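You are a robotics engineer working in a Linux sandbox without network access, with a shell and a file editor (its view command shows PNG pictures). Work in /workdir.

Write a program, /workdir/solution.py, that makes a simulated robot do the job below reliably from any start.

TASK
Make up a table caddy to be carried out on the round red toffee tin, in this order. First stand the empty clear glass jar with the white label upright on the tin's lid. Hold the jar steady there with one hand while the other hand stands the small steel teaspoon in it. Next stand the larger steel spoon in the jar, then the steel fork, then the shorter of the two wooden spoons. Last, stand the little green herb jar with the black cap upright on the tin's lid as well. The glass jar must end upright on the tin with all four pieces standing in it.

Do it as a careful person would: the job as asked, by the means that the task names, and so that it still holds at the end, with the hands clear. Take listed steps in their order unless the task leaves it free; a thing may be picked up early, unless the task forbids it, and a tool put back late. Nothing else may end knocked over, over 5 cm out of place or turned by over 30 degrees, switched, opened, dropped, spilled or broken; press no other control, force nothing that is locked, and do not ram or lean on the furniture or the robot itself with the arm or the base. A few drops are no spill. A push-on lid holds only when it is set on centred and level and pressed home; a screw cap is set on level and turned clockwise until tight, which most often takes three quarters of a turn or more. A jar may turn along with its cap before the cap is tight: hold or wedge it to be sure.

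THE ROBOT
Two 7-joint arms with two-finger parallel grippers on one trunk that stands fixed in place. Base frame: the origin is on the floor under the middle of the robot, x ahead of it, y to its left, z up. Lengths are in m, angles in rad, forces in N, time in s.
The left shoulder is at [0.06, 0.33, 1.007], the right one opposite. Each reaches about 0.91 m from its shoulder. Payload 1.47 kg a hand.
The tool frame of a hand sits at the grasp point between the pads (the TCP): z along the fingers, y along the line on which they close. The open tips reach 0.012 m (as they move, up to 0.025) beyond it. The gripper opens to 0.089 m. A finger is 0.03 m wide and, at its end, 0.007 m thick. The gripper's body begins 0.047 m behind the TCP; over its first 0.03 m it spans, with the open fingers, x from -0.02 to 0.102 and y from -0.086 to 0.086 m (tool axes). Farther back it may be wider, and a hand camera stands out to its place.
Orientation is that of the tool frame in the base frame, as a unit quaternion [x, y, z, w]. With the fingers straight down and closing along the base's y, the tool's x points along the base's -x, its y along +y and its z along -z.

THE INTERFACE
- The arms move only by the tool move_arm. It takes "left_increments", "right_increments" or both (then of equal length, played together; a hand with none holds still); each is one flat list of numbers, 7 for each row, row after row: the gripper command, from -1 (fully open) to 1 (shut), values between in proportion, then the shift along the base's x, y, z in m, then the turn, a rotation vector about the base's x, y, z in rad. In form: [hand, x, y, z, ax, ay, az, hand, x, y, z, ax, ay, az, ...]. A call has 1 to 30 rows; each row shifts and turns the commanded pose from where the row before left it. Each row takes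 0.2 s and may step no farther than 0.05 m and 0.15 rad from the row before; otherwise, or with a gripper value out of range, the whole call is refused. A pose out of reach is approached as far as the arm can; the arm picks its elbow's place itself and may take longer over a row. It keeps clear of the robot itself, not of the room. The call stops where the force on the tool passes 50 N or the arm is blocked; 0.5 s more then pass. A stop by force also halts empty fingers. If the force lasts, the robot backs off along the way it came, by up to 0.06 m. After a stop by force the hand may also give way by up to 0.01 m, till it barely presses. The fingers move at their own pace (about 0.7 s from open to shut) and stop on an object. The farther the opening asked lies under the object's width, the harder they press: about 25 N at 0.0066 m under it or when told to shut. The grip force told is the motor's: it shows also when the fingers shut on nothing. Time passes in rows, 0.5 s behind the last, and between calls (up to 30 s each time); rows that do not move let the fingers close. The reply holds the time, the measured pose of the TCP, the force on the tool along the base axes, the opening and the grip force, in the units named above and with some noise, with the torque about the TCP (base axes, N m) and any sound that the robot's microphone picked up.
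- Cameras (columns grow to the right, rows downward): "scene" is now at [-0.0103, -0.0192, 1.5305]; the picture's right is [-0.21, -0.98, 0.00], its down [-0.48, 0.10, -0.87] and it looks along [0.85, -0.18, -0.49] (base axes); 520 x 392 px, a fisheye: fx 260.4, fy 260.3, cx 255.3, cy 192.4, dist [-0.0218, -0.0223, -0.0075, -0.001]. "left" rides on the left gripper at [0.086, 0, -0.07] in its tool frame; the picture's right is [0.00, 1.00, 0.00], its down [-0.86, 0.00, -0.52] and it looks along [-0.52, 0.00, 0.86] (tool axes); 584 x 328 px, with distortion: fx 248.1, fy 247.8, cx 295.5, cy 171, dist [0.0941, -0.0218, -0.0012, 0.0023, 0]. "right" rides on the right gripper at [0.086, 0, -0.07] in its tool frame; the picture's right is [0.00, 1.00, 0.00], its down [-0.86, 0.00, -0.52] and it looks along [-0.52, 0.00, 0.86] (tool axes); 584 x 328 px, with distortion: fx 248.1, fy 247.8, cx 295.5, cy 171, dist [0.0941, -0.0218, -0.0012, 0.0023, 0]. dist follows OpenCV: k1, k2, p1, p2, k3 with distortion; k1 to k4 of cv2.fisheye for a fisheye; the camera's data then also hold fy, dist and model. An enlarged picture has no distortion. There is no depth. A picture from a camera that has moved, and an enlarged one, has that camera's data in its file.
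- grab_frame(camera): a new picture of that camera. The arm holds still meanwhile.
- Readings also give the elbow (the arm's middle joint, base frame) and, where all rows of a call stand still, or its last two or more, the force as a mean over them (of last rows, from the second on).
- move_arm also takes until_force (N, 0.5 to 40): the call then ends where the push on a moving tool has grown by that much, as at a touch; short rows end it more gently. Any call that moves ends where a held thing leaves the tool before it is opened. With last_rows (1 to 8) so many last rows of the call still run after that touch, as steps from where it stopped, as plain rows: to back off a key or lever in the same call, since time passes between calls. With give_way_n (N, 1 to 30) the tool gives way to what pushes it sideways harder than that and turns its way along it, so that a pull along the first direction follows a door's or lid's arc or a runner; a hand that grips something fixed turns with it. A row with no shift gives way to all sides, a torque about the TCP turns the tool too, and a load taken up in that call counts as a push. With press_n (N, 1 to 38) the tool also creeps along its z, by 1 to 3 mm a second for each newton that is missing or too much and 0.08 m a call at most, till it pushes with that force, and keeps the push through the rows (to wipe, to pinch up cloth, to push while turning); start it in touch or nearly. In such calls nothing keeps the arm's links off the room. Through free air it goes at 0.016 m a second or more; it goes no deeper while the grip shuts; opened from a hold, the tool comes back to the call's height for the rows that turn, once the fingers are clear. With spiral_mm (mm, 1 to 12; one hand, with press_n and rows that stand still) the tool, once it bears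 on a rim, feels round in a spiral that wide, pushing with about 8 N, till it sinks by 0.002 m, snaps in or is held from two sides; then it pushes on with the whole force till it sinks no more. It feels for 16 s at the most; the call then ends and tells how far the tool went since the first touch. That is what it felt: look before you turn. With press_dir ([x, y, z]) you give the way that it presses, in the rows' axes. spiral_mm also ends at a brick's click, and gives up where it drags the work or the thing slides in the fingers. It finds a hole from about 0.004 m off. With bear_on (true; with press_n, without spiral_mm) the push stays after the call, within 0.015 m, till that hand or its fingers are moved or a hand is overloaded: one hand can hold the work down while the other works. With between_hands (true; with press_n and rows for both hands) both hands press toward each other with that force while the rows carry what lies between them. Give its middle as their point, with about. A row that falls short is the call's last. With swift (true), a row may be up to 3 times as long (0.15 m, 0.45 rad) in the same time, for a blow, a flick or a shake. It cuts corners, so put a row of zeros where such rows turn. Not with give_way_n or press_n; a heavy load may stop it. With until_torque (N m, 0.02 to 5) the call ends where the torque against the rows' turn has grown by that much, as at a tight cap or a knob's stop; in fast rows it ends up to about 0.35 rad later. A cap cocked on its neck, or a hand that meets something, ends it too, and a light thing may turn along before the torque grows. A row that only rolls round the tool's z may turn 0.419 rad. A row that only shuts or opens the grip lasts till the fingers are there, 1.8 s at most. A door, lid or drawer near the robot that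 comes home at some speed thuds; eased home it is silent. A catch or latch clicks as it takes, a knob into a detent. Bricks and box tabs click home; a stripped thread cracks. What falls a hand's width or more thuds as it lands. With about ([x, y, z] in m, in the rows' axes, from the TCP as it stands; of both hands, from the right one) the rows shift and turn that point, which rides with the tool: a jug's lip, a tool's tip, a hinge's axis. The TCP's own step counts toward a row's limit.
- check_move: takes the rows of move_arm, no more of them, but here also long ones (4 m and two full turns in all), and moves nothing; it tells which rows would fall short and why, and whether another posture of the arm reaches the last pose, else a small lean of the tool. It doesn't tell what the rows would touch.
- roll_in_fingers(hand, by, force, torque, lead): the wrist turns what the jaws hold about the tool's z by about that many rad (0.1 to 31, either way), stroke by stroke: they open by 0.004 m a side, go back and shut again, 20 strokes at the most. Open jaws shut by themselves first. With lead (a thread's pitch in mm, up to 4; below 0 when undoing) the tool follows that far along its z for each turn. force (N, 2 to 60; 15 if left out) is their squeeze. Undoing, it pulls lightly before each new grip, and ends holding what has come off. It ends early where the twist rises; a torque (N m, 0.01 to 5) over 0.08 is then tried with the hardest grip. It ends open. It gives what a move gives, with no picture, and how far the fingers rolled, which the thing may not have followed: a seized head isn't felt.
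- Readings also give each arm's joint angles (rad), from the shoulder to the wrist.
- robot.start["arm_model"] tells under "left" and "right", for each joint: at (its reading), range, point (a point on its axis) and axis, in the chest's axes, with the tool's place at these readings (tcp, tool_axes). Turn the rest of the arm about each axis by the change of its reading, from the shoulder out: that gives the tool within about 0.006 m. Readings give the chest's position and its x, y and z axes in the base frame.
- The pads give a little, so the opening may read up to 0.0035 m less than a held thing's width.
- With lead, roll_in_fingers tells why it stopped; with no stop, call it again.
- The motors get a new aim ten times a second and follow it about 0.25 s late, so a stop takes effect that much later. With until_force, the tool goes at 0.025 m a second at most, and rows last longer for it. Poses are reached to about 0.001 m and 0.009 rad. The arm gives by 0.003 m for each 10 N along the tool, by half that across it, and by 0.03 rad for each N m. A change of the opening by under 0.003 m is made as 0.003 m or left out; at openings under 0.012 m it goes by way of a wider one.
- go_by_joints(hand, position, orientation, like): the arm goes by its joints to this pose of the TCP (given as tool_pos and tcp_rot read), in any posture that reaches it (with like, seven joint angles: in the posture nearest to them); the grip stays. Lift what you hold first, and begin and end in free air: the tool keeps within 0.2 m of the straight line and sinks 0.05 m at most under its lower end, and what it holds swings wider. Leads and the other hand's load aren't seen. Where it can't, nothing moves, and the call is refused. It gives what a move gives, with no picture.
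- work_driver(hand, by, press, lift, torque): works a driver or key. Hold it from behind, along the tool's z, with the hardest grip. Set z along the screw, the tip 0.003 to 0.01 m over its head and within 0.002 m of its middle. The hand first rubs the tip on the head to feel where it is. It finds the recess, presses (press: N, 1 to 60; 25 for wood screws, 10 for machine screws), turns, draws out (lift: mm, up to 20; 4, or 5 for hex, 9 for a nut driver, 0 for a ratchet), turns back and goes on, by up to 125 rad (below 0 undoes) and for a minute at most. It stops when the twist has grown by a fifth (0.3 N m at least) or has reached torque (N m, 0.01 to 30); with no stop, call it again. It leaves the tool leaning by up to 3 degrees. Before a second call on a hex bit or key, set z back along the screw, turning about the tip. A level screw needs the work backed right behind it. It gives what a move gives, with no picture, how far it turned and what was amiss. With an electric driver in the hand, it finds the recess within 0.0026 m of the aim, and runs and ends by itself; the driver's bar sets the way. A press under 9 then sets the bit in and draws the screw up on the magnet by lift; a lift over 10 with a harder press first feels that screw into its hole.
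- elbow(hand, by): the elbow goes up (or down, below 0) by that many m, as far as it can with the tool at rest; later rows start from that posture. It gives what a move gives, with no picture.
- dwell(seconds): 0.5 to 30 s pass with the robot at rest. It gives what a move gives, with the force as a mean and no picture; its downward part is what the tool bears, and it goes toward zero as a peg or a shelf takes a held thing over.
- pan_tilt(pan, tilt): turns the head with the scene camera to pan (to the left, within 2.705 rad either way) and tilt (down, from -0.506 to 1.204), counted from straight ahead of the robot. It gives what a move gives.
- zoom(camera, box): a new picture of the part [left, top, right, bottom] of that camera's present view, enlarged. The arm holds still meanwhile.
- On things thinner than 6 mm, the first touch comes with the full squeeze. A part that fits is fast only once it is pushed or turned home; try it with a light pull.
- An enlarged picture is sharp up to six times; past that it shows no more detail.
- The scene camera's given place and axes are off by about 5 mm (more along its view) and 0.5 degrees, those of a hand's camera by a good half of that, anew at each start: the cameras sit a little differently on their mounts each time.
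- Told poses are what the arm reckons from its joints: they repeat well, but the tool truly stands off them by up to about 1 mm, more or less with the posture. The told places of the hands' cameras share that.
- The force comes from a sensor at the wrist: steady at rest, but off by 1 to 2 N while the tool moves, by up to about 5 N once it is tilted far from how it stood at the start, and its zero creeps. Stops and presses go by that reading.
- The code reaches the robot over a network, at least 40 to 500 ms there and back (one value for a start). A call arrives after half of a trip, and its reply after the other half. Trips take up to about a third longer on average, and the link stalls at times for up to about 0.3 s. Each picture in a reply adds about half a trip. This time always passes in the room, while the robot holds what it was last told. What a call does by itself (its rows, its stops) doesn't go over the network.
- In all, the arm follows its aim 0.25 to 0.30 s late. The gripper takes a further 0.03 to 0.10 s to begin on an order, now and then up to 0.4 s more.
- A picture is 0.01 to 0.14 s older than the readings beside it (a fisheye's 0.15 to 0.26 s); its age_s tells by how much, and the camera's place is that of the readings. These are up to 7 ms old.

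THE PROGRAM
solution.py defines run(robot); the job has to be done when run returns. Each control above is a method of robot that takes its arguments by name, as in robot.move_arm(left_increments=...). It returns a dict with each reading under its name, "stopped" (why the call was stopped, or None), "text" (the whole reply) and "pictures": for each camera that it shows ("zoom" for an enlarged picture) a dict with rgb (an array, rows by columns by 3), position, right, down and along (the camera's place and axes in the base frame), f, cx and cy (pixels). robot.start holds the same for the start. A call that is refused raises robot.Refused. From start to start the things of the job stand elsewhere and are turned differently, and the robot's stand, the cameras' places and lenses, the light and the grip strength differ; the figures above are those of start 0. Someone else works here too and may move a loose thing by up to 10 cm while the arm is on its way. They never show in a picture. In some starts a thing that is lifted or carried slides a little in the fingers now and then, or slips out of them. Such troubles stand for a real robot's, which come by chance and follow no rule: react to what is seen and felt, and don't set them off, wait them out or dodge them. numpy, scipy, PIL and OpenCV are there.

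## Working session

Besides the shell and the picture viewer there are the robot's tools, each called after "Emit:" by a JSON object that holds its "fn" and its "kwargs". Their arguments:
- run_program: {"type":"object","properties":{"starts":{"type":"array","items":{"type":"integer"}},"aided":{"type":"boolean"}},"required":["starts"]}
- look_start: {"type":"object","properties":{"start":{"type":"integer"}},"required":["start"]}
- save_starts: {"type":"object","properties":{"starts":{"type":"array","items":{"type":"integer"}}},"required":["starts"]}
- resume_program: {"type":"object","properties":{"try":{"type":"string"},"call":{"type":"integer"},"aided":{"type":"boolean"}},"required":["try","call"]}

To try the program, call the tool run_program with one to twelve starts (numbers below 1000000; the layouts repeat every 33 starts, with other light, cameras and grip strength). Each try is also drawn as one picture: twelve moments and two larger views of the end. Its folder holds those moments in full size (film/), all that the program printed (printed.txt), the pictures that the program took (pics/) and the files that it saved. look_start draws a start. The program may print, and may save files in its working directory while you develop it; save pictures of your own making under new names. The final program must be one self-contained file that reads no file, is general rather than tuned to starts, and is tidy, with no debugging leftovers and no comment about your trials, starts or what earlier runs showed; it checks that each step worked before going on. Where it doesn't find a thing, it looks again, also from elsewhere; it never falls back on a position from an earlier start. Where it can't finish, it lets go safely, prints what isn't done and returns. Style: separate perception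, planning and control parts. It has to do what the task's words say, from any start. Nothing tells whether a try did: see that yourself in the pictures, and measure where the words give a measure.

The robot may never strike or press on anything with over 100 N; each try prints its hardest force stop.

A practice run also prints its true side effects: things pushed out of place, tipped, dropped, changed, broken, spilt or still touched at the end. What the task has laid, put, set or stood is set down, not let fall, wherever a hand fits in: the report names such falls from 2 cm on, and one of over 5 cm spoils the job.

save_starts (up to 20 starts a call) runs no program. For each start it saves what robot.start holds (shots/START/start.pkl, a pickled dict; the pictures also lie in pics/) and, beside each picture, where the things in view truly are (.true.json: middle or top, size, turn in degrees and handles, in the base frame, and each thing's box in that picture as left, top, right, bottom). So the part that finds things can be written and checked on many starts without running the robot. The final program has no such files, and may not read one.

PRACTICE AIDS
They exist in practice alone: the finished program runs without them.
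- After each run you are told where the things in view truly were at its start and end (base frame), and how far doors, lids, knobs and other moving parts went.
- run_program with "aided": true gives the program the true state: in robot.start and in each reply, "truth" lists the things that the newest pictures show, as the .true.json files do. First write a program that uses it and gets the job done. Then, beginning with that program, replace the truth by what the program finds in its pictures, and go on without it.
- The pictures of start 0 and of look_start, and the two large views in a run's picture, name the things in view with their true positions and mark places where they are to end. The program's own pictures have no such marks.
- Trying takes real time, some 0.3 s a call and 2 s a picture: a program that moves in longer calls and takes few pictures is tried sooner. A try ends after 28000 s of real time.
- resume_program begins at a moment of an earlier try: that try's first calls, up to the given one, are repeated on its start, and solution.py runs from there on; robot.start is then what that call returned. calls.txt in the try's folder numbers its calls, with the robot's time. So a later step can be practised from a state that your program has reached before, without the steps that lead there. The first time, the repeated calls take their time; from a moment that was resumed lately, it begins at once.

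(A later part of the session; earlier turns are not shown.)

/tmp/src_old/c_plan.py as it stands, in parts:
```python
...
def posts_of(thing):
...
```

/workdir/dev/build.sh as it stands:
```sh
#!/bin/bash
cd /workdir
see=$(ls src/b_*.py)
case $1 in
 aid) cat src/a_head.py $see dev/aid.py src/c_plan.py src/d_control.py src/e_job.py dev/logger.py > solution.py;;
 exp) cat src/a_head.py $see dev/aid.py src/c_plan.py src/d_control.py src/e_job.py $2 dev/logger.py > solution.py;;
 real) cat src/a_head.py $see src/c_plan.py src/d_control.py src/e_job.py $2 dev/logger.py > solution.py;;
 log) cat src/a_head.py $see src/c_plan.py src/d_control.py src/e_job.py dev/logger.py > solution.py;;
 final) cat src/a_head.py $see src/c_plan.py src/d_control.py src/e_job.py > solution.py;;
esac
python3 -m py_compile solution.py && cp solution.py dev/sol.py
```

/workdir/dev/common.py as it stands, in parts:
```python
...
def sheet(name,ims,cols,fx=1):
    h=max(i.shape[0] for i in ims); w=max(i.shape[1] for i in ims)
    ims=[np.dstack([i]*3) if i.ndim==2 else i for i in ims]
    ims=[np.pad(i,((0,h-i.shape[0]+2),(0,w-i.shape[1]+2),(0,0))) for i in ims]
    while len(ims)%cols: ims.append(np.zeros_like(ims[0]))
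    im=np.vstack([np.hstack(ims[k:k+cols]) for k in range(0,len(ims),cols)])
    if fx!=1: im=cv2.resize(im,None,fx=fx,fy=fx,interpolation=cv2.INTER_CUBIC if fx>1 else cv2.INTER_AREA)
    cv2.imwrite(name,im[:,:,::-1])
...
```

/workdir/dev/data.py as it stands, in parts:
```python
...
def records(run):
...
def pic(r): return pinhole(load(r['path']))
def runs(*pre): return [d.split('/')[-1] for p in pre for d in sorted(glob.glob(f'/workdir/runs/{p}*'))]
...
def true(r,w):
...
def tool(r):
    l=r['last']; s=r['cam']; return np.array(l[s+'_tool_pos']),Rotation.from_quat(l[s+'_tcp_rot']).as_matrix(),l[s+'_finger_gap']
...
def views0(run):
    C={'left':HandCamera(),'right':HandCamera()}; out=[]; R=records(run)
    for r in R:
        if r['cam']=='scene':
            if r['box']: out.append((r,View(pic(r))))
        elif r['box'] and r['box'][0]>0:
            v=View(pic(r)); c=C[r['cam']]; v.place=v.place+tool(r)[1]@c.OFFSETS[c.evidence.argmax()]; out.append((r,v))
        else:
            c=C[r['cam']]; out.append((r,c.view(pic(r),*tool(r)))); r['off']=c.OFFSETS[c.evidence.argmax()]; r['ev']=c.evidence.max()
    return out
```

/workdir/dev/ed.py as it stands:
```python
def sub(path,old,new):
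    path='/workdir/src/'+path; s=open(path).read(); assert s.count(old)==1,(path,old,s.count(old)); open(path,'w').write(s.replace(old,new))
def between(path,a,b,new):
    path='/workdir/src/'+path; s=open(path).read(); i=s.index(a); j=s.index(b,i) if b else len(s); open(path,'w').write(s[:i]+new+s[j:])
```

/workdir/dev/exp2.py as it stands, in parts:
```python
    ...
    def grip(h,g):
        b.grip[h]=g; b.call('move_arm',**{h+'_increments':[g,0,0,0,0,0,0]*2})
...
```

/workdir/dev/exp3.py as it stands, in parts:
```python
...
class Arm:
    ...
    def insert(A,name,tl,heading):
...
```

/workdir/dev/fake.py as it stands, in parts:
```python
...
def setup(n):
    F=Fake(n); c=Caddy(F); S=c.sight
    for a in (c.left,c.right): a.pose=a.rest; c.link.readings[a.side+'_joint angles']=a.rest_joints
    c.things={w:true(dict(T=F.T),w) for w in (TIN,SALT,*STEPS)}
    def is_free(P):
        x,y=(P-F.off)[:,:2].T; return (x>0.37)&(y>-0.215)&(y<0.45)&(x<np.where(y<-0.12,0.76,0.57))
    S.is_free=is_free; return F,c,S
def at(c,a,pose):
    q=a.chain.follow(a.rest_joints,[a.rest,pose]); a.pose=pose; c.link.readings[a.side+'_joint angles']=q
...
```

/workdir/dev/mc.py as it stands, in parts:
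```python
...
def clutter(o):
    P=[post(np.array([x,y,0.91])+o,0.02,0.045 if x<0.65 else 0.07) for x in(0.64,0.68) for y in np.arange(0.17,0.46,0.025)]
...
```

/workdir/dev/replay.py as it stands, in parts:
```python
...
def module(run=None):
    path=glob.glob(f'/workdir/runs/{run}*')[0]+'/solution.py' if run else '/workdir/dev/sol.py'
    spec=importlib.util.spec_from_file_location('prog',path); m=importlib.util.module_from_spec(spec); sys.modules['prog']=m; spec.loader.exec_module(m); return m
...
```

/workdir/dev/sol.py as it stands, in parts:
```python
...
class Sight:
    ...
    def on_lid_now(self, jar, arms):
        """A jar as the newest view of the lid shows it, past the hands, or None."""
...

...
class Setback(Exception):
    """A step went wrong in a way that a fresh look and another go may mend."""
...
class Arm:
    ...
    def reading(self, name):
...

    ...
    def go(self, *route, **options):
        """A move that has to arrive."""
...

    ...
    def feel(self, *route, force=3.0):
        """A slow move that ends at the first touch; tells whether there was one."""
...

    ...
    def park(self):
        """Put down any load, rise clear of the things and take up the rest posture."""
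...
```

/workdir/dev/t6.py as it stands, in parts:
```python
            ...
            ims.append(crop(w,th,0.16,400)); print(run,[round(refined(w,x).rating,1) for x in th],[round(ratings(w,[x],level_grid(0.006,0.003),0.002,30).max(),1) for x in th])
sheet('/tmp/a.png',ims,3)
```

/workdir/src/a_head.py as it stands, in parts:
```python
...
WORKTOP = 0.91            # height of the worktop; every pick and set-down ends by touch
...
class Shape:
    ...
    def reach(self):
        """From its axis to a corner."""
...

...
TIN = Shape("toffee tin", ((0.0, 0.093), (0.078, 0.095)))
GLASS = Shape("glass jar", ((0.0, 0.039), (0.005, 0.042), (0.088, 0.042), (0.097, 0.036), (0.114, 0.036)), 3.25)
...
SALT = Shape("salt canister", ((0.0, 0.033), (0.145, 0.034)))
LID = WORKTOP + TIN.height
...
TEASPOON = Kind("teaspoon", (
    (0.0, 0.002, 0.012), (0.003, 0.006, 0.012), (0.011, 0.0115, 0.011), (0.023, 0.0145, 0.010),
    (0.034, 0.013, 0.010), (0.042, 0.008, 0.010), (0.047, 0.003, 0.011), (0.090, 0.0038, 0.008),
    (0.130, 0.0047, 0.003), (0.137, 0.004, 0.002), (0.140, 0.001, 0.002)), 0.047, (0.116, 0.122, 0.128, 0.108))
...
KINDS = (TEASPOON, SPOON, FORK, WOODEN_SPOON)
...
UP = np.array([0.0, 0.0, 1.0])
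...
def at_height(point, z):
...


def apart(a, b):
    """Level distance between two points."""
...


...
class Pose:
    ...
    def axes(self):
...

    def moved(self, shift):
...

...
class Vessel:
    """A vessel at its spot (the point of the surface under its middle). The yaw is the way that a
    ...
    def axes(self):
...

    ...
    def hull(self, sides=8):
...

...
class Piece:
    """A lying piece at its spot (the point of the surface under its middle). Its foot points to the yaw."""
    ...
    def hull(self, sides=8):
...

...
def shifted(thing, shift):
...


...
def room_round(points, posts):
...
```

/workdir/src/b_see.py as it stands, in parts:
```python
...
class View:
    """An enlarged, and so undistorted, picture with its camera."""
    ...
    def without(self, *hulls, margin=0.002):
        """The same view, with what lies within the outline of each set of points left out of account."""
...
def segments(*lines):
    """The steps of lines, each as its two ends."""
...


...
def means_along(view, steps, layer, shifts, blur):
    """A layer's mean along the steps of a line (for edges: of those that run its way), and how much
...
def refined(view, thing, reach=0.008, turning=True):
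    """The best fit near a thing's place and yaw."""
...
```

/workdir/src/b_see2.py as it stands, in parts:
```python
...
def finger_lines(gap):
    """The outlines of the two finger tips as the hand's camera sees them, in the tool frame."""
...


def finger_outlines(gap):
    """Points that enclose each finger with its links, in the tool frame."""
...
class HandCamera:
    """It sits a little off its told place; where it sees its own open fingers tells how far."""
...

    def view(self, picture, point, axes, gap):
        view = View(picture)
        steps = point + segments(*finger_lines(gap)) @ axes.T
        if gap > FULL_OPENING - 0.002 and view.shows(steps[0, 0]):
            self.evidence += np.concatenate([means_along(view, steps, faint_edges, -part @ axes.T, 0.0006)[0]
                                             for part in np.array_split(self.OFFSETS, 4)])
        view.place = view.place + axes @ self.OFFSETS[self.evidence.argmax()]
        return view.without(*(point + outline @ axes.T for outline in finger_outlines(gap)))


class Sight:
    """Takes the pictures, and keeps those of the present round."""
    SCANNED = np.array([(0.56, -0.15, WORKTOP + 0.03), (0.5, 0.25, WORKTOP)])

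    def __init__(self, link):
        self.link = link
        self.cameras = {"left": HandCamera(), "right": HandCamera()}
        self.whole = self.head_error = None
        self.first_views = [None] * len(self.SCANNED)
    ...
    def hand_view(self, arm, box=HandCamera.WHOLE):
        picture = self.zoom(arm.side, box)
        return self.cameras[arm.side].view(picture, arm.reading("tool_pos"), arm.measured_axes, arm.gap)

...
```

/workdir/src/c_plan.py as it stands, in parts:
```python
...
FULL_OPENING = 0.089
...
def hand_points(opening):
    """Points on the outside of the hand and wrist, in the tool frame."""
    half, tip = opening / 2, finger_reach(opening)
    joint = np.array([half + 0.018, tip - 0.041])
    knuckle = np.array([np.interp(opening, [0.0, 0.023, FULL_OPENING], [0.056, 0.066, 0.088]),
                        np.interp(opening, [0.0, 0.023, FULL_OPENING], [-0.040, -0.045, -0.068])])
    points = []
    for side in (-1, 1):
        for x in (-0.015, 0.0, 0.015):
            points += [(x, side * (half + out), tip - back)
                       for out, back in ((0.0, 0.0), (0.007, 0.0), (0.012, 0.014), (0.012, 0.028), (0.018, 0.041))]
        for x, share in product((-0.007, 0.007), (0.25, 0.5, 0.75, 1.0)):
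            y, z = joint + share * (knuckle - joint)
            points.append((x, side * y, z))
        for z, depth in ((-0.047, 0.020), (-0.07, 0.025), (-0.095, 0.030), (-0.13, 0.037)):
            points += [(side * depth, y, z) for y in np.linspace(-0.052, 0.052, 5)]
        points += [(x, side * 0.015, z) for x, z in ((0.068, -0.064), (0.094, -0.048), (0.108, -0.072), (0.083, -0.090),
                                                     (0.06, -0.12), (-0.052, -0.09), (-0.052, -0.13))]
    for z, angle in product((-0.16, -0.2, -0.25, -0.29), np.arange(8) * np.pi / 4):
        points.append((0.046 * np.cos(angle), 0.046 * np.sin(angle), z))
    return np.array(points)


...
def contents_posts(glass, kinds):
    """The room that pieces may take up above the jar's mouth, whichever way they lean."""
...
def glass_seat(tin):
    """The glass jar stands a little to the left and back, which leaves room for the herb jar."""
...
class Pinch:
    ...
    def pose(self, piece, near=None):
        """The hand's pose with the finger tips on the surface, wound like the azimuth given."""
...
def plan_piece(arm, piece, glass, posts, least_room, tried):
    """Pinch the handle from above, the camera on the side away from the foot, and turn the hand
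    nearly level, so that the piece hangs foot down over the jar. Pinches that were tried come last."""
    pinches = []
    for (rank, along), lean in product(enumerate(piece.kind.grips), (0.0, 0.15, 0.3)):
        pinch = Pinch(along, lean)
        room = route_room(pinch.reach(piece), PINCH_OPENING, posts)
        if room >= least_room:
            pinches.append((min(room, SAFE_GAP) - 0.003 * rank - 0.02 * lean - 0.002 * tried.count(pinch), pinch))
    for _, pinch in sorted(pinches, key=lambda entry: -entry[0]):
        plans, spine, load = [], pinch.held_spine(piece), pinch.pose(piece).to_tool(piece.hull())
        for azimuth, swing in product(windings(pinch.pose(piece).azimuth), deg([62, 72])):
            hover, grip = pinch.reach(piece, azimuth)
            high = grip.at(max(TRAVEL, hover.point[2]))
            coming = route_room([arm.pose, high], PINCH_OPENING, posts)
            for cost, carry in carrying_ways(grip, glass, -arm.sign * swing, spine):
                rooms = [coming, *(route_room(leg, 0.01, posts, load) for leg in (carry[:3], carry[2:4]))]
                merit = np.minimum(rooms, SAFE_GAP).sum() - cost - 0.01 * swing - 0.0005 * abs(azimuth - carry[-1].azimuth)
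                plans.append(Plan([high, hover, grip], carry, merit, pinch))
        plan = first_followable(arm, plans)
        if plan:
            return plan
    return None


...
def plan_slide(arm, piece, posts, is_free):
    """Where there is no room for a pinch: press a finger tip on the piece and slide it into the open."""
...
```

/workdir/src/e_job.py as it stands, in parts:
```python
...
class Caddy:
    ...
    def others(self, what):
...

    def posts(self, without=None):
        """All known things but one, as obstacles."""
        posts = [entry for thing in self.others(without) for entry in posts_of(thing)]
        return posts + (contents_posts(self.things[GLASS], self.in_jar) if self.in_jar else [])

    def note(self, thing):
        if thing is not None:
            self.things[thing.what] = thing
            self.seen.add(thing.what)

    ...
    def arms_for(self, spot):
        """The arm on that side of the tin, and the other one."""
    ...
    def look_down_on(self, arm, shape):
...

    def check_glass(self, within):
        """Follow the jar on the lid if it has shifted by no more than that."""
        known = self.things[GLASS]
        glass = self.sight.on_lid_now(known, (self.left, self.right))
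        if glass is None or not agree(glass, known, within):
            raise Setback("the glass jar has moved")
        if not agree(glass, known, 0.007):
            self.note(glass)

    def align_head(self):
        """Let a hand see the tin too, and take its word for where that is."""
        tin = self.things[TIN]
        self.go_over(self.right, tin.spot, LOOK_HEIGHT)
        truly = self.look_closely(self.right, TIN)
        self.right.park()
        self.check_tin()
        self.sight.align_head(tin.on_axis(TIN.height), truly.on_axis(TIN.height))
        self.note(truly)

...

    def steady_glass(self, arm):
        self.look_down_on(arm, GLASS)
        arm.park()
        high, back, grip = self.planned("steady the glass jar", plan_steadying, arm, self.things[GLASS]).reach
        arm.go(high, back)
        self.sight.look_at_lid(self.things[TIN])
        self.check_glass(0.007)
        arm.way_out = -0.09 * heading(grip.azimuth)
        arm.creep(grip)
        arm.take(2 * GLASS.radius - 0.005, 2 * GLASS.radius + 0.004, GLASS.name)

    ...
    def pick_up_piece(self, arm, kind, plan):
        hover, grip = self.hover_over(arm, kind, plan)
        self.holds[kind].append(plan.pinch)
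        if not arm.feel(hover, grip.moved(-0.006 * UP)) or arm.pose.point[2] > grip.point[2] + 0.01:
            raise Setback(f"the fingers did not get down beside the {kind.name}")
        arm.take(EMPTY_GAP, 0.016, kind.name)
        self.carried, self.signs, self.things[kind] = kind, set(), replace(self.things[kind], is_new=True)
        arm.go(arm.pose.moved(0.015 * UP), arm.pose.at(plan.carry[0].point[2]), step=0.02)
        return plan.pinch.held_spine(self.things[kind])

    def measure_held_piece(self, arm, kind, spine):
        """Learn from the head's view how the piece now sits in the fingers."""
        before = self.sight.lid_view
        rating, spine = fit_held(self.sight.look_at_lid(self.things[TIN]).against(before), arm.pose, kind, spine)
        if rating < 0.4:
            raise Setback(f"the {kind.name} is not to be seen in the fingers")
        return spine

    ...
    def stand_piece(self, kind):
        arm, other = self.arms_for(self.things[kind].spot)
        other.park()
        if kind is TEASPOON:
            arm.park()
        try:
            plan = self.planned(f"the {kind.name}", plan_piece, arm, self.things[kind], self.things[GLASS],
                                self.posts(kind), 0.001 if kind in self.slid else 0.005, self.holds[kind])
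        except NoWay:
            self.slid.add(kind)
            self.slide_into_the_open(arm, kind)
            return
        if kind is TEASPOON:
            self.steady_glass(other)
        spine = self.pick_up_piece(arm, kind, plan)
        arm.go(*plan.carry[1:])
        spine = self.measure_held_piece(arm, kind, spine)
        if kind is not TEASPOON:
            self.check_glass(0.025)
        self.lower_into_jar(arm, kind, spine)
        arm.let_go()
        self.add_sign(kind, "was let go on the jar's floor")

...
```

```bash
cd /workdir/dev; grep -n "shows" /tmp/src_bak1/*.py | cut -c1-220; cat > /tmp/t2.py <<'E'
import sys; sys.path.insert(0,'/workdir/dev')
from data import *
R={r['n']:r for r in records('016_start72')}
ims=[]
for n in (83,88,93,101,104,120,127,135,138):
    im=pic(R[n])['rgb']; k=330/im.shape[0]; ims.append(cv2.putText(cv2.resize(im,None,fx=k,fy=k),str(n),(5,20),0,0.7,(255,255,0),2))
sheet('/tmp/a.png',ims,3)
E
python3 /tmp/t2.py; python3 lg.py 016_start72 81 200 "glass jar" | grep -v "^[0-9]* move" | cut -c1-100 | awk '{k=$4$5$6$7$8; if(k!=p)print; p=k}'
```

```text
/tmp/src_bak1/b_see.py:40:    def shows(self, point, margin=0.0):
/tmp/src_bak1/b_see.py:309:    views = [view for view in views if view.shows(point, margin)]
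/tmp/src_bak1/b_see.py:418:    """Whether a vessel, which may be partly hidden, shows more clearly somewhere near than where it was."""
/tmp/src_bak1/b_see2.py:34:        if gap > FULL_OPENING - 0.002 and view.shows(steps[0, 0]):
/tmp/src_bak1/e_job.py:86:                self.add_sign(self.carried, "shows in the jar")
81 zoom zoom<close_up [glass [0.493, -0.055, 1.045] -159]
99 zoom zoom<close_up [glass [0.518, -0.079, 1.045] -154]
112 zoom zoom<close_up [glass [0.494, -0.055, 1.084] -157]
118 zoom zoom<close_up [glass [0.492, -0.055, 1.045] -157]
158 zoom zoom<close_up [glass [0.492, -0.054, 1.045] -157]
```

View /tmp/a.png

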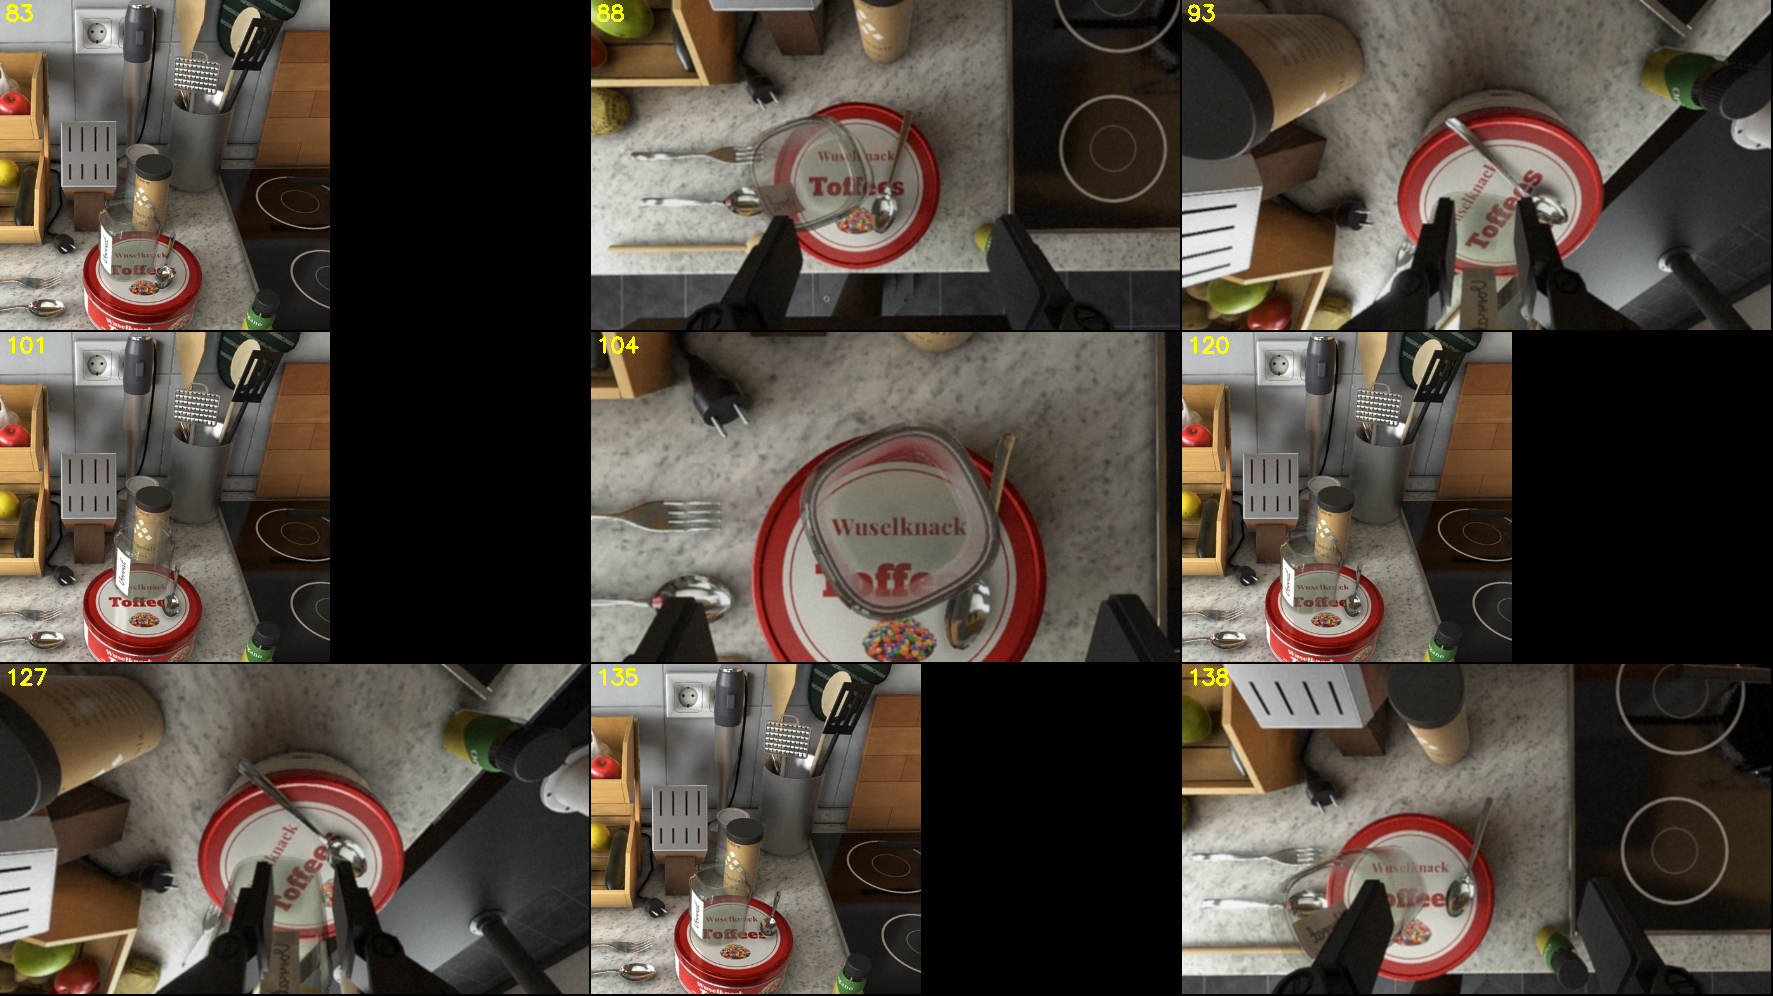

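```bash
cd /workdir/dev; cat > /tmp/e1.py <<'E'
import sys; sys.path.insert(0,'/workdir/dev')
from ed import *
between('b_see2.py','    def view(self, picture, point, axes, gap):','class Sight:','''    def calibrate(self, view, point, axes, gap):
        steps = point + segments(*finger_lines(gap)) @ axes.T
        self.evidence += np.concatenate([means_along(view, steps, faint_edges, -part @ axes.T, 0.0006)[0]
                                         for part in np.array_split(self.OFFSETS, 4)])

    def view(self, picture, point, axes, gap, is_whole):
        view = View(picture)
        if is_whole and gap > FULL_OPENING - 0.002:
            self.calibrate(view, point, axes, gap)
        view.place = view.place + axes @ self.OFFSETS[self.evidence.argmax()]
        return view.without(*(point + outline @ axes.T for outline in finger_outlines(gap)))


''')
sub('b_see2.py','''        return self.cameras[arm.side].view(picture, arm.reading("tool_pos"), arm.measured_axes, arm.gap)''','''        return self.cameras[arm.side].view(picture, arm.reading("tool_pos"), arm.measured_axes, arm.gap,
                                           is_whole=box is HandCamera.WHOLE)''')
E
python3 /tmp/e1.py; sed -i 's/c.view(pic(r),\*tool(r))/c.view(pic(r),*tool(r),True)/' data.py; ./build.sh log
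cat > /tmp/t3.py <<'E'
import sys; sys.path.insert(0,'/workdir/dev')
from data import *
for run in runs('013','014','015','016'):
    C={'left':HandCamera(),'right':HandCamera()}; out=[]
    try: RR=records(run)
    except Exception as e: print(run,e); continue
    k=0
    for r in RR:
        if r['cam']=='scene' or not r['box']: continue
        c=C[r['cam']]; whole=r['box'][0]==0
        v=c.view(pic(r),*tool(r),whole); off=c.OFFSETS[c.evidence.argmax()]
        if 'close_look' in r['fn'] and ('look_down_on' in r['fn'] or 'align_head' in r['fn']):
            w=TIN if 'align_head' in r['fn'] else GLASS
            t=true(r,w)
            if t is None or t.fallen: continue
            a=refined(v,t,0.012).thing; v0=View(pic(r)); v0.visible=v.visible; b=refined(v0,t,0.012).thing
            out.append('%s%s %s raw(%.1f %.1f) cal(%.1f %.1f)'%(r['cam'][0],w.name[0],np.round(off*1e3,1).tolist(),*(b.spot-t.spot)[:2]*1e3,*(a.spot-t.spot)[:2]*1e3)); k+=1
            if k>=3: break
    print(run,' | '.join(out),flush=True)
E
python3 /tmp/t3.py
```

```text
013_start3 
014_start13 rt [1.2, 0.0, -1.8] raw(0.6 -0.6) cal(0.6 -0.6) | rg [1.2, 0.0, -1.8] raw(0.0 -1.0) cal(0.0 -1.0) | rg [1.2, 0.0, -1.8] raw(0.4 -1.0) cal(0.4 -1.0)
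014_start70 rt [2.4, -1.2, -2.4] raw(1.0 -0.4) cal(2.0 1.0) | rg [1.8, -0.6, -1.8] raw(0.6 -0.6) cal(1.4 0.0) | rg [2.4, -1.2, -3.0] raw(1.0 -0.6) cal(1.6 0.6)
015_start11 rt [5.4, -0.6, -0.6] raw(-4.0 -0.6) cal(0.0 0.0) | rg [4.8, -0.6, 0.0] raw(-4.6 -1.4) cal(-0.6 -0.6) | lg [-0.6, 3.0, -4.8] raw(4.0 4.6) cal(1.0 0.0)
015_start13 rt [1.8, 1.2, -1.2] raw(-0.4 1.0) cal(0.4 0.0) | rg [1.2, 0.6, -1.2] raw(0.0 -0.4) cal(0.4 -1.0) | lg [-1.8, 3.6, 3.6] raw(-0.4 2.6) cal(0.4 0.0)
015_start19 rt [0.0, 2.4, -0.6] raw(3.0 3.0) cal(2.6 0.6) | rg [-0.6, 2.4, 0.0] raw(2.6 3.0) cal(2.4 0.6) | lg [0.6, -3.0, 1.2] raw(-0.4 -1.6) cal(0.6 1.4)
015_start72 rt [3.6, -1.2, -6.6] raw(2.4 -0.4) cal(0.6 0.4) | rg [3.6, -1.8, -6.6] raw(-1.0 -2.6) cal(0.0 0.6) | lg [4.2, 0.0, -5.4] raw(0.0 1.4) cal(0.6 1.0)
016_start11 rt [5.4, -0.6, 0.0] raw(-4.0 -0.6) cal(0.4 0.0) | rg [4.8, -0.6, 0.0] raw(-4.4 -1.0) cal(-0.4 -0.6) | lg [-0.6, 3.0, -4.2] raw(4.0 4.6) cal(1.4 0.0)
016_start19 rt [-0.6, 2.4, -0.6] raw(3.0 3.0) cal(2.0 0.6) | rg [-0.6, 2.4, -0.6] raw(2.6 3.0) cal(1.6 0.6) | lg [1.2, -3.6, 1.8] raw(0.0 -1.0) cal(2.0 2.4)
016_start3 rt [0.0, -1.2, 3.0] raw(0.0 0.0) cal(1.6 1.4) | rg [0.0, -1.2, 2.4] raw(0.0 0.0) cal(1.4 1.0) | lg [-0.6, -2.4, 4.2] raw(1.6 0.6) cal(1.4 1.4)
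016_start72 rt [3.6, -1.2, -5.4] raw(2.4 -0.4) cal(1.4 0.0) | rg [4.2, -1.8, -6.0] raw(2.0 -0.6) cal(0.6 0.6) | lg [4.2, 0.6, -5.4] raw(0.6 1.0) cal(1.0 0.4)
```

```bash
cd /workdir/dev; cat slips.py; python3 slips.py 00 01 2>&1 | cut -c1-200 | tail -50; ls ../runs | tr '\n' ' '
```

```text
import sys
from lg import *
from data import runs
for run in runs(*sys.argv[1:]):
    try: L=log(run)
    except Exception: continue
    took={}; n=0; out=[]
    for i,e in enumerate(L):
        if e['call']!='move_arm': continue
        h='left' if 'left_increments' in e['args'] else 'right'; g=e[h+'_finger_gap']; f=fn(e)
        if 'take' in f and e[h+'_gripper_force']>10 and g>0.0015: took[h]=(e,g); n+=1
        elif 'set_opening' in f: took.pop(h,None)
        elif h in took and (g<0.0015 or 'left the tool' in (e.get('stopped') or '')):
            t,g0=took.pop(h); out.append('   n%d g%.0f %s %s %s'%(e['n'],g0*1e3,[x for x in f if x in('pick_up_piece','measure_held_piece','lower_into_jar','stand_jar','put_back')][:1],pose(e,h)[:29],(e.get('stopped') or '')[:18]))
    if n: print(run,n,'grips'); [print(o) for o in out]
010_start11 3 grips
   n48 g9 ['measure_held_piece'] R(0.586 -0.255 1.115|-180 -0) stopped in row 1 (
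010_start19 10 grips
   n67 g9 ['pick_up_piece'] R(0.593 -0.199 1.019|-178 -0) stopped in row 5 (
010_start3 7 grips
012_start3 7 grips
   n98 g9 ['pick_up_piece'] R(0.591 -0.209 0.987|-179  0) stopped in row 4 (
014_start13 5 grips
014_start70 11 grips
015_start11 7 grips
   n190 g10 ['pick_up_piece'] L(0.519 0.194 1.042|  89  0)  stopped in row 7 (
   n228 g10 ['measure_held_piece'] L(0.495 0.002 1.269| -98 78)  stopped in row 30 
015_start13 7 grips
015_start19 8 grips
   n73 g8 ['pick_up_piece'] R(0.562 -0.201 1.028| 179  8) stopped in row 6 (
015_start72 1 grips
016_start11 1 grips
016_start19 12 grips
   n75 g8 ['pick_up_piece'] R(0.562 -0.203 1.018| 178  8) stopped in row 5 (
   n134 g9 ['pick_up_piece'] R(0.558 -0.196 0.991|-168  0) stopped in row 4 (
016_start3 8 grips
016_start72 4 grips
   n75 g9 [] R(0.472 -0.119 1.239|  64 69) stopped in row 26 
003_start2 004_start2 005_start2 006_start11 006_start13 006_start19 006_start28 006_start30 006_start7 007_start11 007_start13 007_start19 007_start4 008_start11 009_start11 010_start11 010_start19 010_start3 011_start36 011_start38 011_start41 011_start43 011_start45 011_start48 011_start50 011_start53 011_start56 011_start59 011_start62 011_start65 012_start3 013_start3 014_start13 014_start70 015_start11 015_start13 015_start19 015_start72 016_start11 016_start19 016_start3 016_start72 
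```

```bash
cd /workdir/dev; cat > /tmp/e2.py <<'E'
import sys; sys.path.insert(0,'/workdir/dev')
from ed import *
sub('c_plan.py','(0.06, -0.12), (-0.052, -0.09), (-0.052, -0.13))]','(0.06, -0.12), (-0.054, -0.078), (-0.054, -0.13))]')
sub('c_plan.py','''    for (rank, along), lean in product(enumerate(piece.kind.grips), (0.0, 0.15, 0.3)):''','''    for (rank, along), lean in product(enumerate(piece.kind.grips), (0.0, 0.15, 0.3, -0.2, -0.4)):''')
sub('c_plan.py','- 0.003 * rank - 0.02 * lean - 0.002','- 0.003 * rank - 0.02 * abs(lean) - 0.002')
between('e_job.py','    def posts(self, without=None):','    def note(self','''    def posts(self, without=None):
        """All known things but one as obstacles; for a piece, those that stand out over where it lies."""
        level = self.things[without].spot[2] if isinstance(without, Kind) else WORKTOP
        posts = [entry for thing in self.others(without) for entry in posts_of(thing) if entry[4] > level]
        return posts + (contents_posts(self.things[GLASS], self.in_jar) if self.in_jar else [])

''')
between('e_job.py','    def check_glass(self, within):','    def align_head(self','''    def check_glass(self, within):
        """Follow the jar on the lid if it has shifted by no more than that."""
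        known = self.things[GLASS]
        before, now = refined(self.lid_view, known).thing, self.sight.on_lid_now(known, (self.left, self.right))
        shift = np.inf if now is None else min(apart(now.spot, known.spot), apart(now.spot, before.spot))
        if shift > within:
            raise Setback("the glass jar has moved")
        if shift > 0.007:
            self.note(now)

''')
sub('e_job.py','''        if not arm.feel(hover, grip.moved(-0.006 * UP)) or arm.pose.point[2] > grip.point[2] + 0.01:
''','''        arm.feel(hover, grip.moved(-0.006 * UP))
        if arm.pose.point[2] > grip.point[2] + 0.01:
''')
E
python3 /tmp/e2.py; cat fake.py mc.py logger.py | head -150
```

```text
"""kinematic stand-in for the robot: checks planning on all layouts offline"""
import sys,time
from common import *
import sol
from sol import *
from data import true
class Fake:
    class Refused(Exception): pass
    def __init__(s,n):
        s.start=start(n); s.T=truth(n)
        salt=np.array(s.T['short wooden spoon']['centre'])-[0.39,0.2,0.916]; s.off=salt
        s.T['salt canister']={'name':'salt canister','centre':(np.array([0.678,-0.062,0.981])+salt).tolist(),'yaw':0,'foot_top_z':[0.91,1.05]}
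        s.start['truth']=list(s.T.values())
def setup(n):
    F=Fake(n); c=Caddy(F); S=c.sight
    for a in (c.left,c.right): a.pose=a.rest; c.link.readings[a.side+'_joint angles']=a.rest_joints
    c.things={w:true(dict(T=F.T),w) for w in (TIN,SALT,*STEPS)}
    def is_free(P):
        x,y=(P-F.off)[:,:2].T; return (x>0.37)&(y>-0.215)&(y<0.45)&(x<np.where(y<-0.12,0.76,0.57))
    S.is_free=is_free; return F,c,S
def at(c,a,pose):
    q=a.chain.follow(a.rest_joints,[a.rest,pose]); a.pose=pose; c.link.readings[a.side+'_joint angles']=q
D=np.degrees
def plans(n):
    F,c,S=setup(n); T=c.things; out=[]; R=c.right
    o=F.off; pot=[post(np.array([0.85,-0.175,0.91])+o,0.058,0.18),post(np.array([0.745,-0.047,0.91])+o,0.04,0.128)]+[post(np.array([0.81,-0.146,0.91])+o+t*heading(deg(-114)),0.008,0.3) for t in np.linspace(-0.034,0.034,7)]
    seat=glass_seat(T[TIN]); t0=time.time(); at(c,R,camera_over(T[GLASS].spot,0.36))
    p=plan_jar(R,T[GLASS],seat,deg([0,12,24,85,100]),c.posts(GLASS),[])
    if p: g=p.reach[-1]; out.append('gl %.0f>%.0f l%.0f h%.0f r%.0f pot%.0f v%d'%(D(g.azimuth),D(p.carry[-1].azimuth),D(g.lean),(g.point[2]-0.91)*1e3,1e3*route_room(p.reach,FULL_OPENING,c.posts(GLASS)),1e3*route_room(p.reach+p.carry,FULL_OPENING,pot),len(p.carry)))
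    else: out.append('glass NONE')
    T[GLASS]=Vessel(GLASS,seat,p.carry[-1].azimuth if p else 0); at(c,R,R.rest)
    if not plan_steadying(c.left,T[GLASS]): out.append('NOHOLD')
    for k in KINDS:
        pc=T[k]; a=c.arms_for(pc.spot)[0]; at(c,a,a.rest); lk=plan_look(a,pc.spot,LOOK_HEIGHT,c.posts())
        if lk is None: out.append('NOLOOK')
        elif lk.merit<0.018: out.append('look%.0f'%(1e3*lk.reach[-1].point[2]))
        if k is not TEASPOON and lk: at(c,a,lk.reach[-1])
        p=plan_piece(a,pc,T[GLASS],c.posts(k),0.005,[]); txt=k.name[:2]
        if p is None:
            sl=plan_slide(a,pc,c.posts(k),S.is_free)
            if sl:
                sh=sl.carry[0].point-sl.reach[-1].point; pc=T[k]=shifted(pc,sh); txt+='>%.0f,%.0f'%(sh[0]*1e3,sh[1]*1e3); p=plan_piece(a,pc,T[GLASS],c.posts(k),0.001,[])
            else: txt+=' NOSLIDE'
        out.append(txt+(' NONE' if p is None else '%s m%.0f h%.0f a%.0f>%.0f>%.0f'%(' L%.0f'%(100*p.pinch.lean) if p.pinch.lean else '',p.merit*1e3+12,(p.carry[0].point[2]-p.reach[-1].point[2])*100,*D([p.carry[i].azimuth for i in (0,2,4)]))))
        del T[k]; c.in_jar.append(k)
    at(c,R,R.rest); seat=herb_seat(T[TIN],T[GLASS],-1)
    p=plan_jar(R,T[HERB],seat,azimuth_of(T[GLASS].spot-seat)+deg([0,15,-15]),c.posts(HERB),[])
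    out.append('he '+('NONE' if p is None else '%.0f>%.0f l%.0f h%.0f m%.0f'%(D(p.reach[-1].azimuth),D(p.carry[-1].azimuth),D(p.carry[-1].lean),(p.reach[-1].point[2]-0.91)*1e3,p.merit*1e3)))
    print(n,'|'.join(out),'%.0fs'%(time.time()-t0))
if __name__=='__main__':
    for n in (map(int,sys.argv[1:]) if sys.argv[1:] else range(33)): plans(n)
"""coverage of the planners for dropped pieces"""
import os; os.environ['OMP_NUM_THREADS']='1'; os.environ['OPENBLAS_NUM_THREADS']='1'
from fake import *
import multiprocessing as mp
def clutter(o):
    P=[post(np.array([x,y,0.91])+o,0.02,0.045 if x<0.65 else 0.07) for x in(0.64,0.68) for y in np.arange(0.17,0.46,0.025)]
    P+=[post(np.array([0.695,y,0.91])+o,0.02,0.12) for y in(0.03,0.055)]+[post(np.array([0.67,y,1.02])+o,0.03,0.08) for y in(0.02,0.045,0.07)]
    P+=[post(np.array([0.612,0.107,0.91])+o,0.025,0.036),post(np.array([0.85,-0.175,0.91])+o,0.058,0.18),post(np.array([0.745,-0.047,0.91])+o,0.04,0.128)]
    return P+[post(np.array([0.58,y,0.91])+o,0.025,0.025) for y in(0.33,0.36,0.39)]
def one(i):
    rng=np.random.default_rng(i); n=int(rng.integers(33)); F,c,S=setup(n); T=c.things; k=KINDS[i%4]; o=F.off; U=clutter(o)
    T[GLASS]=Vessel(GLASS,glass_seat(T[TIN]),0.0)
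    for j in KINDS[:i%4]: del T[j]; c.in_jar.append(j)
    base=T[k]; mid=base.spot+([0.05,-0.03,0] if k is TEASPOON else 0)
    while True:
        far=rng.random()<0.5; p=Piece(k,(at_height(T[GLASS].spot,WORKTOP)+[0,(-1 if k is TEASPOON else 1)*0.17,0] if far else mid)+np.r_[rng.normal(0,0.06 if far else 0.03,2),0],rng.uniform(0,6.28) if far else base.yaw+rng.normal(0,0.5))
        if room_round(p.hull(12),c.posts(k)+U)>-0.003 and p.spot[0]-o[0]>0.365: break
    def is_free(P):
        x,y=(P-o)[:,:2].T; return (x>0.37)&(y>-0.215)&(y<0.45)&(clearances(P,U)>0.005)
    T[k]=p; res=''; t0=time.time(); worst=1; sh=np.zeros(3)
    for rep in range(3):
        a=c.arms_for(T[k].spot)[0]; at(c,a,a.rest); pl=plan_piece(a,T[k],T[GLASS],c.posts(k),0.001 if rep else 0.005,[])
        if pl is None:
            b=c.left if a is c.right else c.right
        if pl: res+='P'; worst=min(worst,route_room(pl.reach,PINCH_OPENING,U),route_room(pl.carry,0.01,U)); break
        sl=plan_slide(a,T[k],c.posts(k),is_free)
        if not sl: res+='x'; break
        res+='s'; worst=min(worst,route_room(sl.reach+sl.carry,0.0,U)); d=sl.carry[0].point-sl.reach[-1].point; sh+=d; T[k]=shifted(T[k],d)
    return res,k.name,p.spine([0,k.length])-o,T[TIN].spot-o,worst,time.time()-t0,sh,i
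if __name__=='__main__':
    with mp.Pool(2) as P: O=P.map(one,range(int(sys.argv[1])),4)
    import collections
    for k in KINDS: print(k.name,dict(collections.Counter(o[0] for o in O if o[1]==k.name)),'clutter hits',sum(o[4]<0 for o in O if o[1]==k.name))
    print('time',np.round(np.percentile([o[5] for o in O],[50,90,100]),1),'fails',[o[7] for o in O if o[0][-1]!='P'][:30])
    im=np.full((520,1000,3),255,np.uint8); px=lambda p:(int(500-p[1]*1000),int(820-p[0]*1000))
    for u in clutter(np.zeros(3)): cv2.circle(im,px(u),int(u[2]*1000),(200,200,200),-1)
    cv2.circle(im,px((0.48,-0.03)),95,(0,0,200),1); cv2.line(im,px((0.345,-1)),px((0.345,1)),(0,0,0)); cv2.line(im,px((0,-0.235)),px((1,-0.235)),(0,0,0))
    for o in O:
        if o[0][-1]!='P' or o[4]<0:
            col=(0,0,255) if o[0][-1]!='P' else (255,100,0); cv2.line(im,px(o[2][0]),px(o[2][1]),col,1,cv2.LINE_AA); cv2.circle(im,px(o[2][0]),4,col,-1); cv2.putText(im,str(o[7]),px(o[2][1]),0,0.4,col)
    cv2.imwrite('/tmp/s.png',im)


class _Logged:
    def __init__(s,robot):
        s._r=robot; s.start=robot.start; s.Refused=robot.Refused; s._f=open('log.jsonl','w'); s._n=0; s._put('start',{},robot.start)
    def _put(s,name,k,r):
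        import json,sys,time
        f=sys._getframe(2); st=[]
        while f: st.append(f.f_code.co_name+':'+str(f.f_lineno)); f=f.f_back
        d={a:b for a,b in r.items() if a not in('pictures','text')}
        d.update(n=s._n,call=name,args={a:(len(b)//7 if a.endswith('increments') else b) for a,b in k.items()},stack=st,pics=list(r.get('pictures',{})),heard=[l for l in r.get('text','').split('\n') if 'heard' in l],cpu=time.process_time())
        s._f.write(json.dumps(d,default=lambda o:o.tolist())+'\n'); s._f.flush(); s._n+=1
    def __getattr__(s,name):
        def f(**k):
            r=getattr(s._r,name)(**k); s._put(name,k,r); return r
        return f
_run=run
def run(robot): _run(_Logged(robot))
```

```bash
cd /workdir/dev; cat > /tmp/e3.py <<'E'
import sys; sys.path.insert(0,'/workdir/dev')
from ed import *
sub('e_job.py','''    def steady_glass(self, arm):
        self.look_down_on(arm, GLASS)
        arm.park()
''','''    def steady_glass(self, arm):
''')
sub('e_job.py','''        if kind is TEASPOON:
            self.steady_glass(other)
        spine = self.pick_up_piece(arm, kind, plan)
        arm.go(*plan.carry[1:])
''','''        if kind is TEASPOON:
            spine = self.fetch_teaspoon(arm, other, plan)
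        else:
            spine = self.pick_up_piece(arm, kind, plan)
            arm.go(*plan.carry[1:])
''')
sub('e_job.py','''    def measure_held_piece(self''','''    def fetch_teaspoon(self, arm, other, plan):
        """The other hand takes hold of the jar first, unless it would be in the way of the pinch."""
        self.look_down_on(other, GLASS)
        other.park()
        way = plan.carry[1:]
        if apart(plan.reach[-1].point, self.things[GLASS].spot) > 0.13:
            self.steady_glass(other)
        spine = self.pick_up_piece(arm, TEASPOON, plan)
        if not other.trail:
            arm.go(*way[:2])
            self.steady_glass(other)
            way = way[2:]
        arm.go(*way)
        return spine

    def measure_held_piece(self''')
E
python3 /tmp/e3.py; ./build.sh log; cat > mc2.py <<'E'
"""coverage for pieces on the lid"""
from mc import *
def two(i):
    rng=np.random.default_rng(i); n=int(rng.integers(33)); F,c,S=setup(n); T=c.things; k=KINDS[i%4]; o=F.off; U=clutter(o)
    T[GLASS]=Vessel(GLASS,glass_seat(T[TIN]),0.0)
    for j in KINDS[:i%4]: del T[j]; c.in_jar.append(j)
    while True:
        p=Piece(k,at_height(T[TIN].spot,LID)+np.r_[rng.uniform(-.08,.08,2),0],rng.uniform(0,6.28))
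        if apart(p.spot,T[TIN].spot)<0.075 and room_round(p.hull(12),posts_of(T[GLASS])+posts_of(T[SALT]))>-0.003: break
    T[k]=p; res=''
    for rep in range(3):
        a=c.arms_for(T[k].spot)[0]; at(c,a,a.rest); pl=plan_piece(a,T[k],T[GLASS],c.posts(k),0.001 if rep else 0.005,[])
        if pl: res+='P'; break
        sl=plan_slide(a,T[k],c.posts(k),lambda P:np.ones(len(P),bool))
        if not sl: res+='x'; break
        res+='s'; d=sl.carry[0].point-sl.reach[-1].point; T[k]=shifted(T[k],d)
        if apart(T[k].spot,T[TIN].spot)>0.085: res+='F'; break
    return res,k.name
if __name__=='__main__':
    import collections
    with mp.Pool(2) as P: O=P.map(two,range(int(sys.argv[1])),4)
    for k in KINDS: print(k.name,dict(collections.Counter(o[0] for o in O if o[1]==k.name)))
E
python3 mc2.py 80; python3 fake.py | cut -c1-230 | grep -c -E "NONE|NOHOLD|NOSLIDE|NOLOOK"
```

```text
teaspoon {'x': 6, 'P': 10, 'sF': 4}
spoon {'P': 15, 'sP': 1, 'sF': 4}
fork {'P': 14, 'sF': 4, 'x': 2}
short wooden spoon {'P': 8, 'x': 9, 'sF': 3}
0
```

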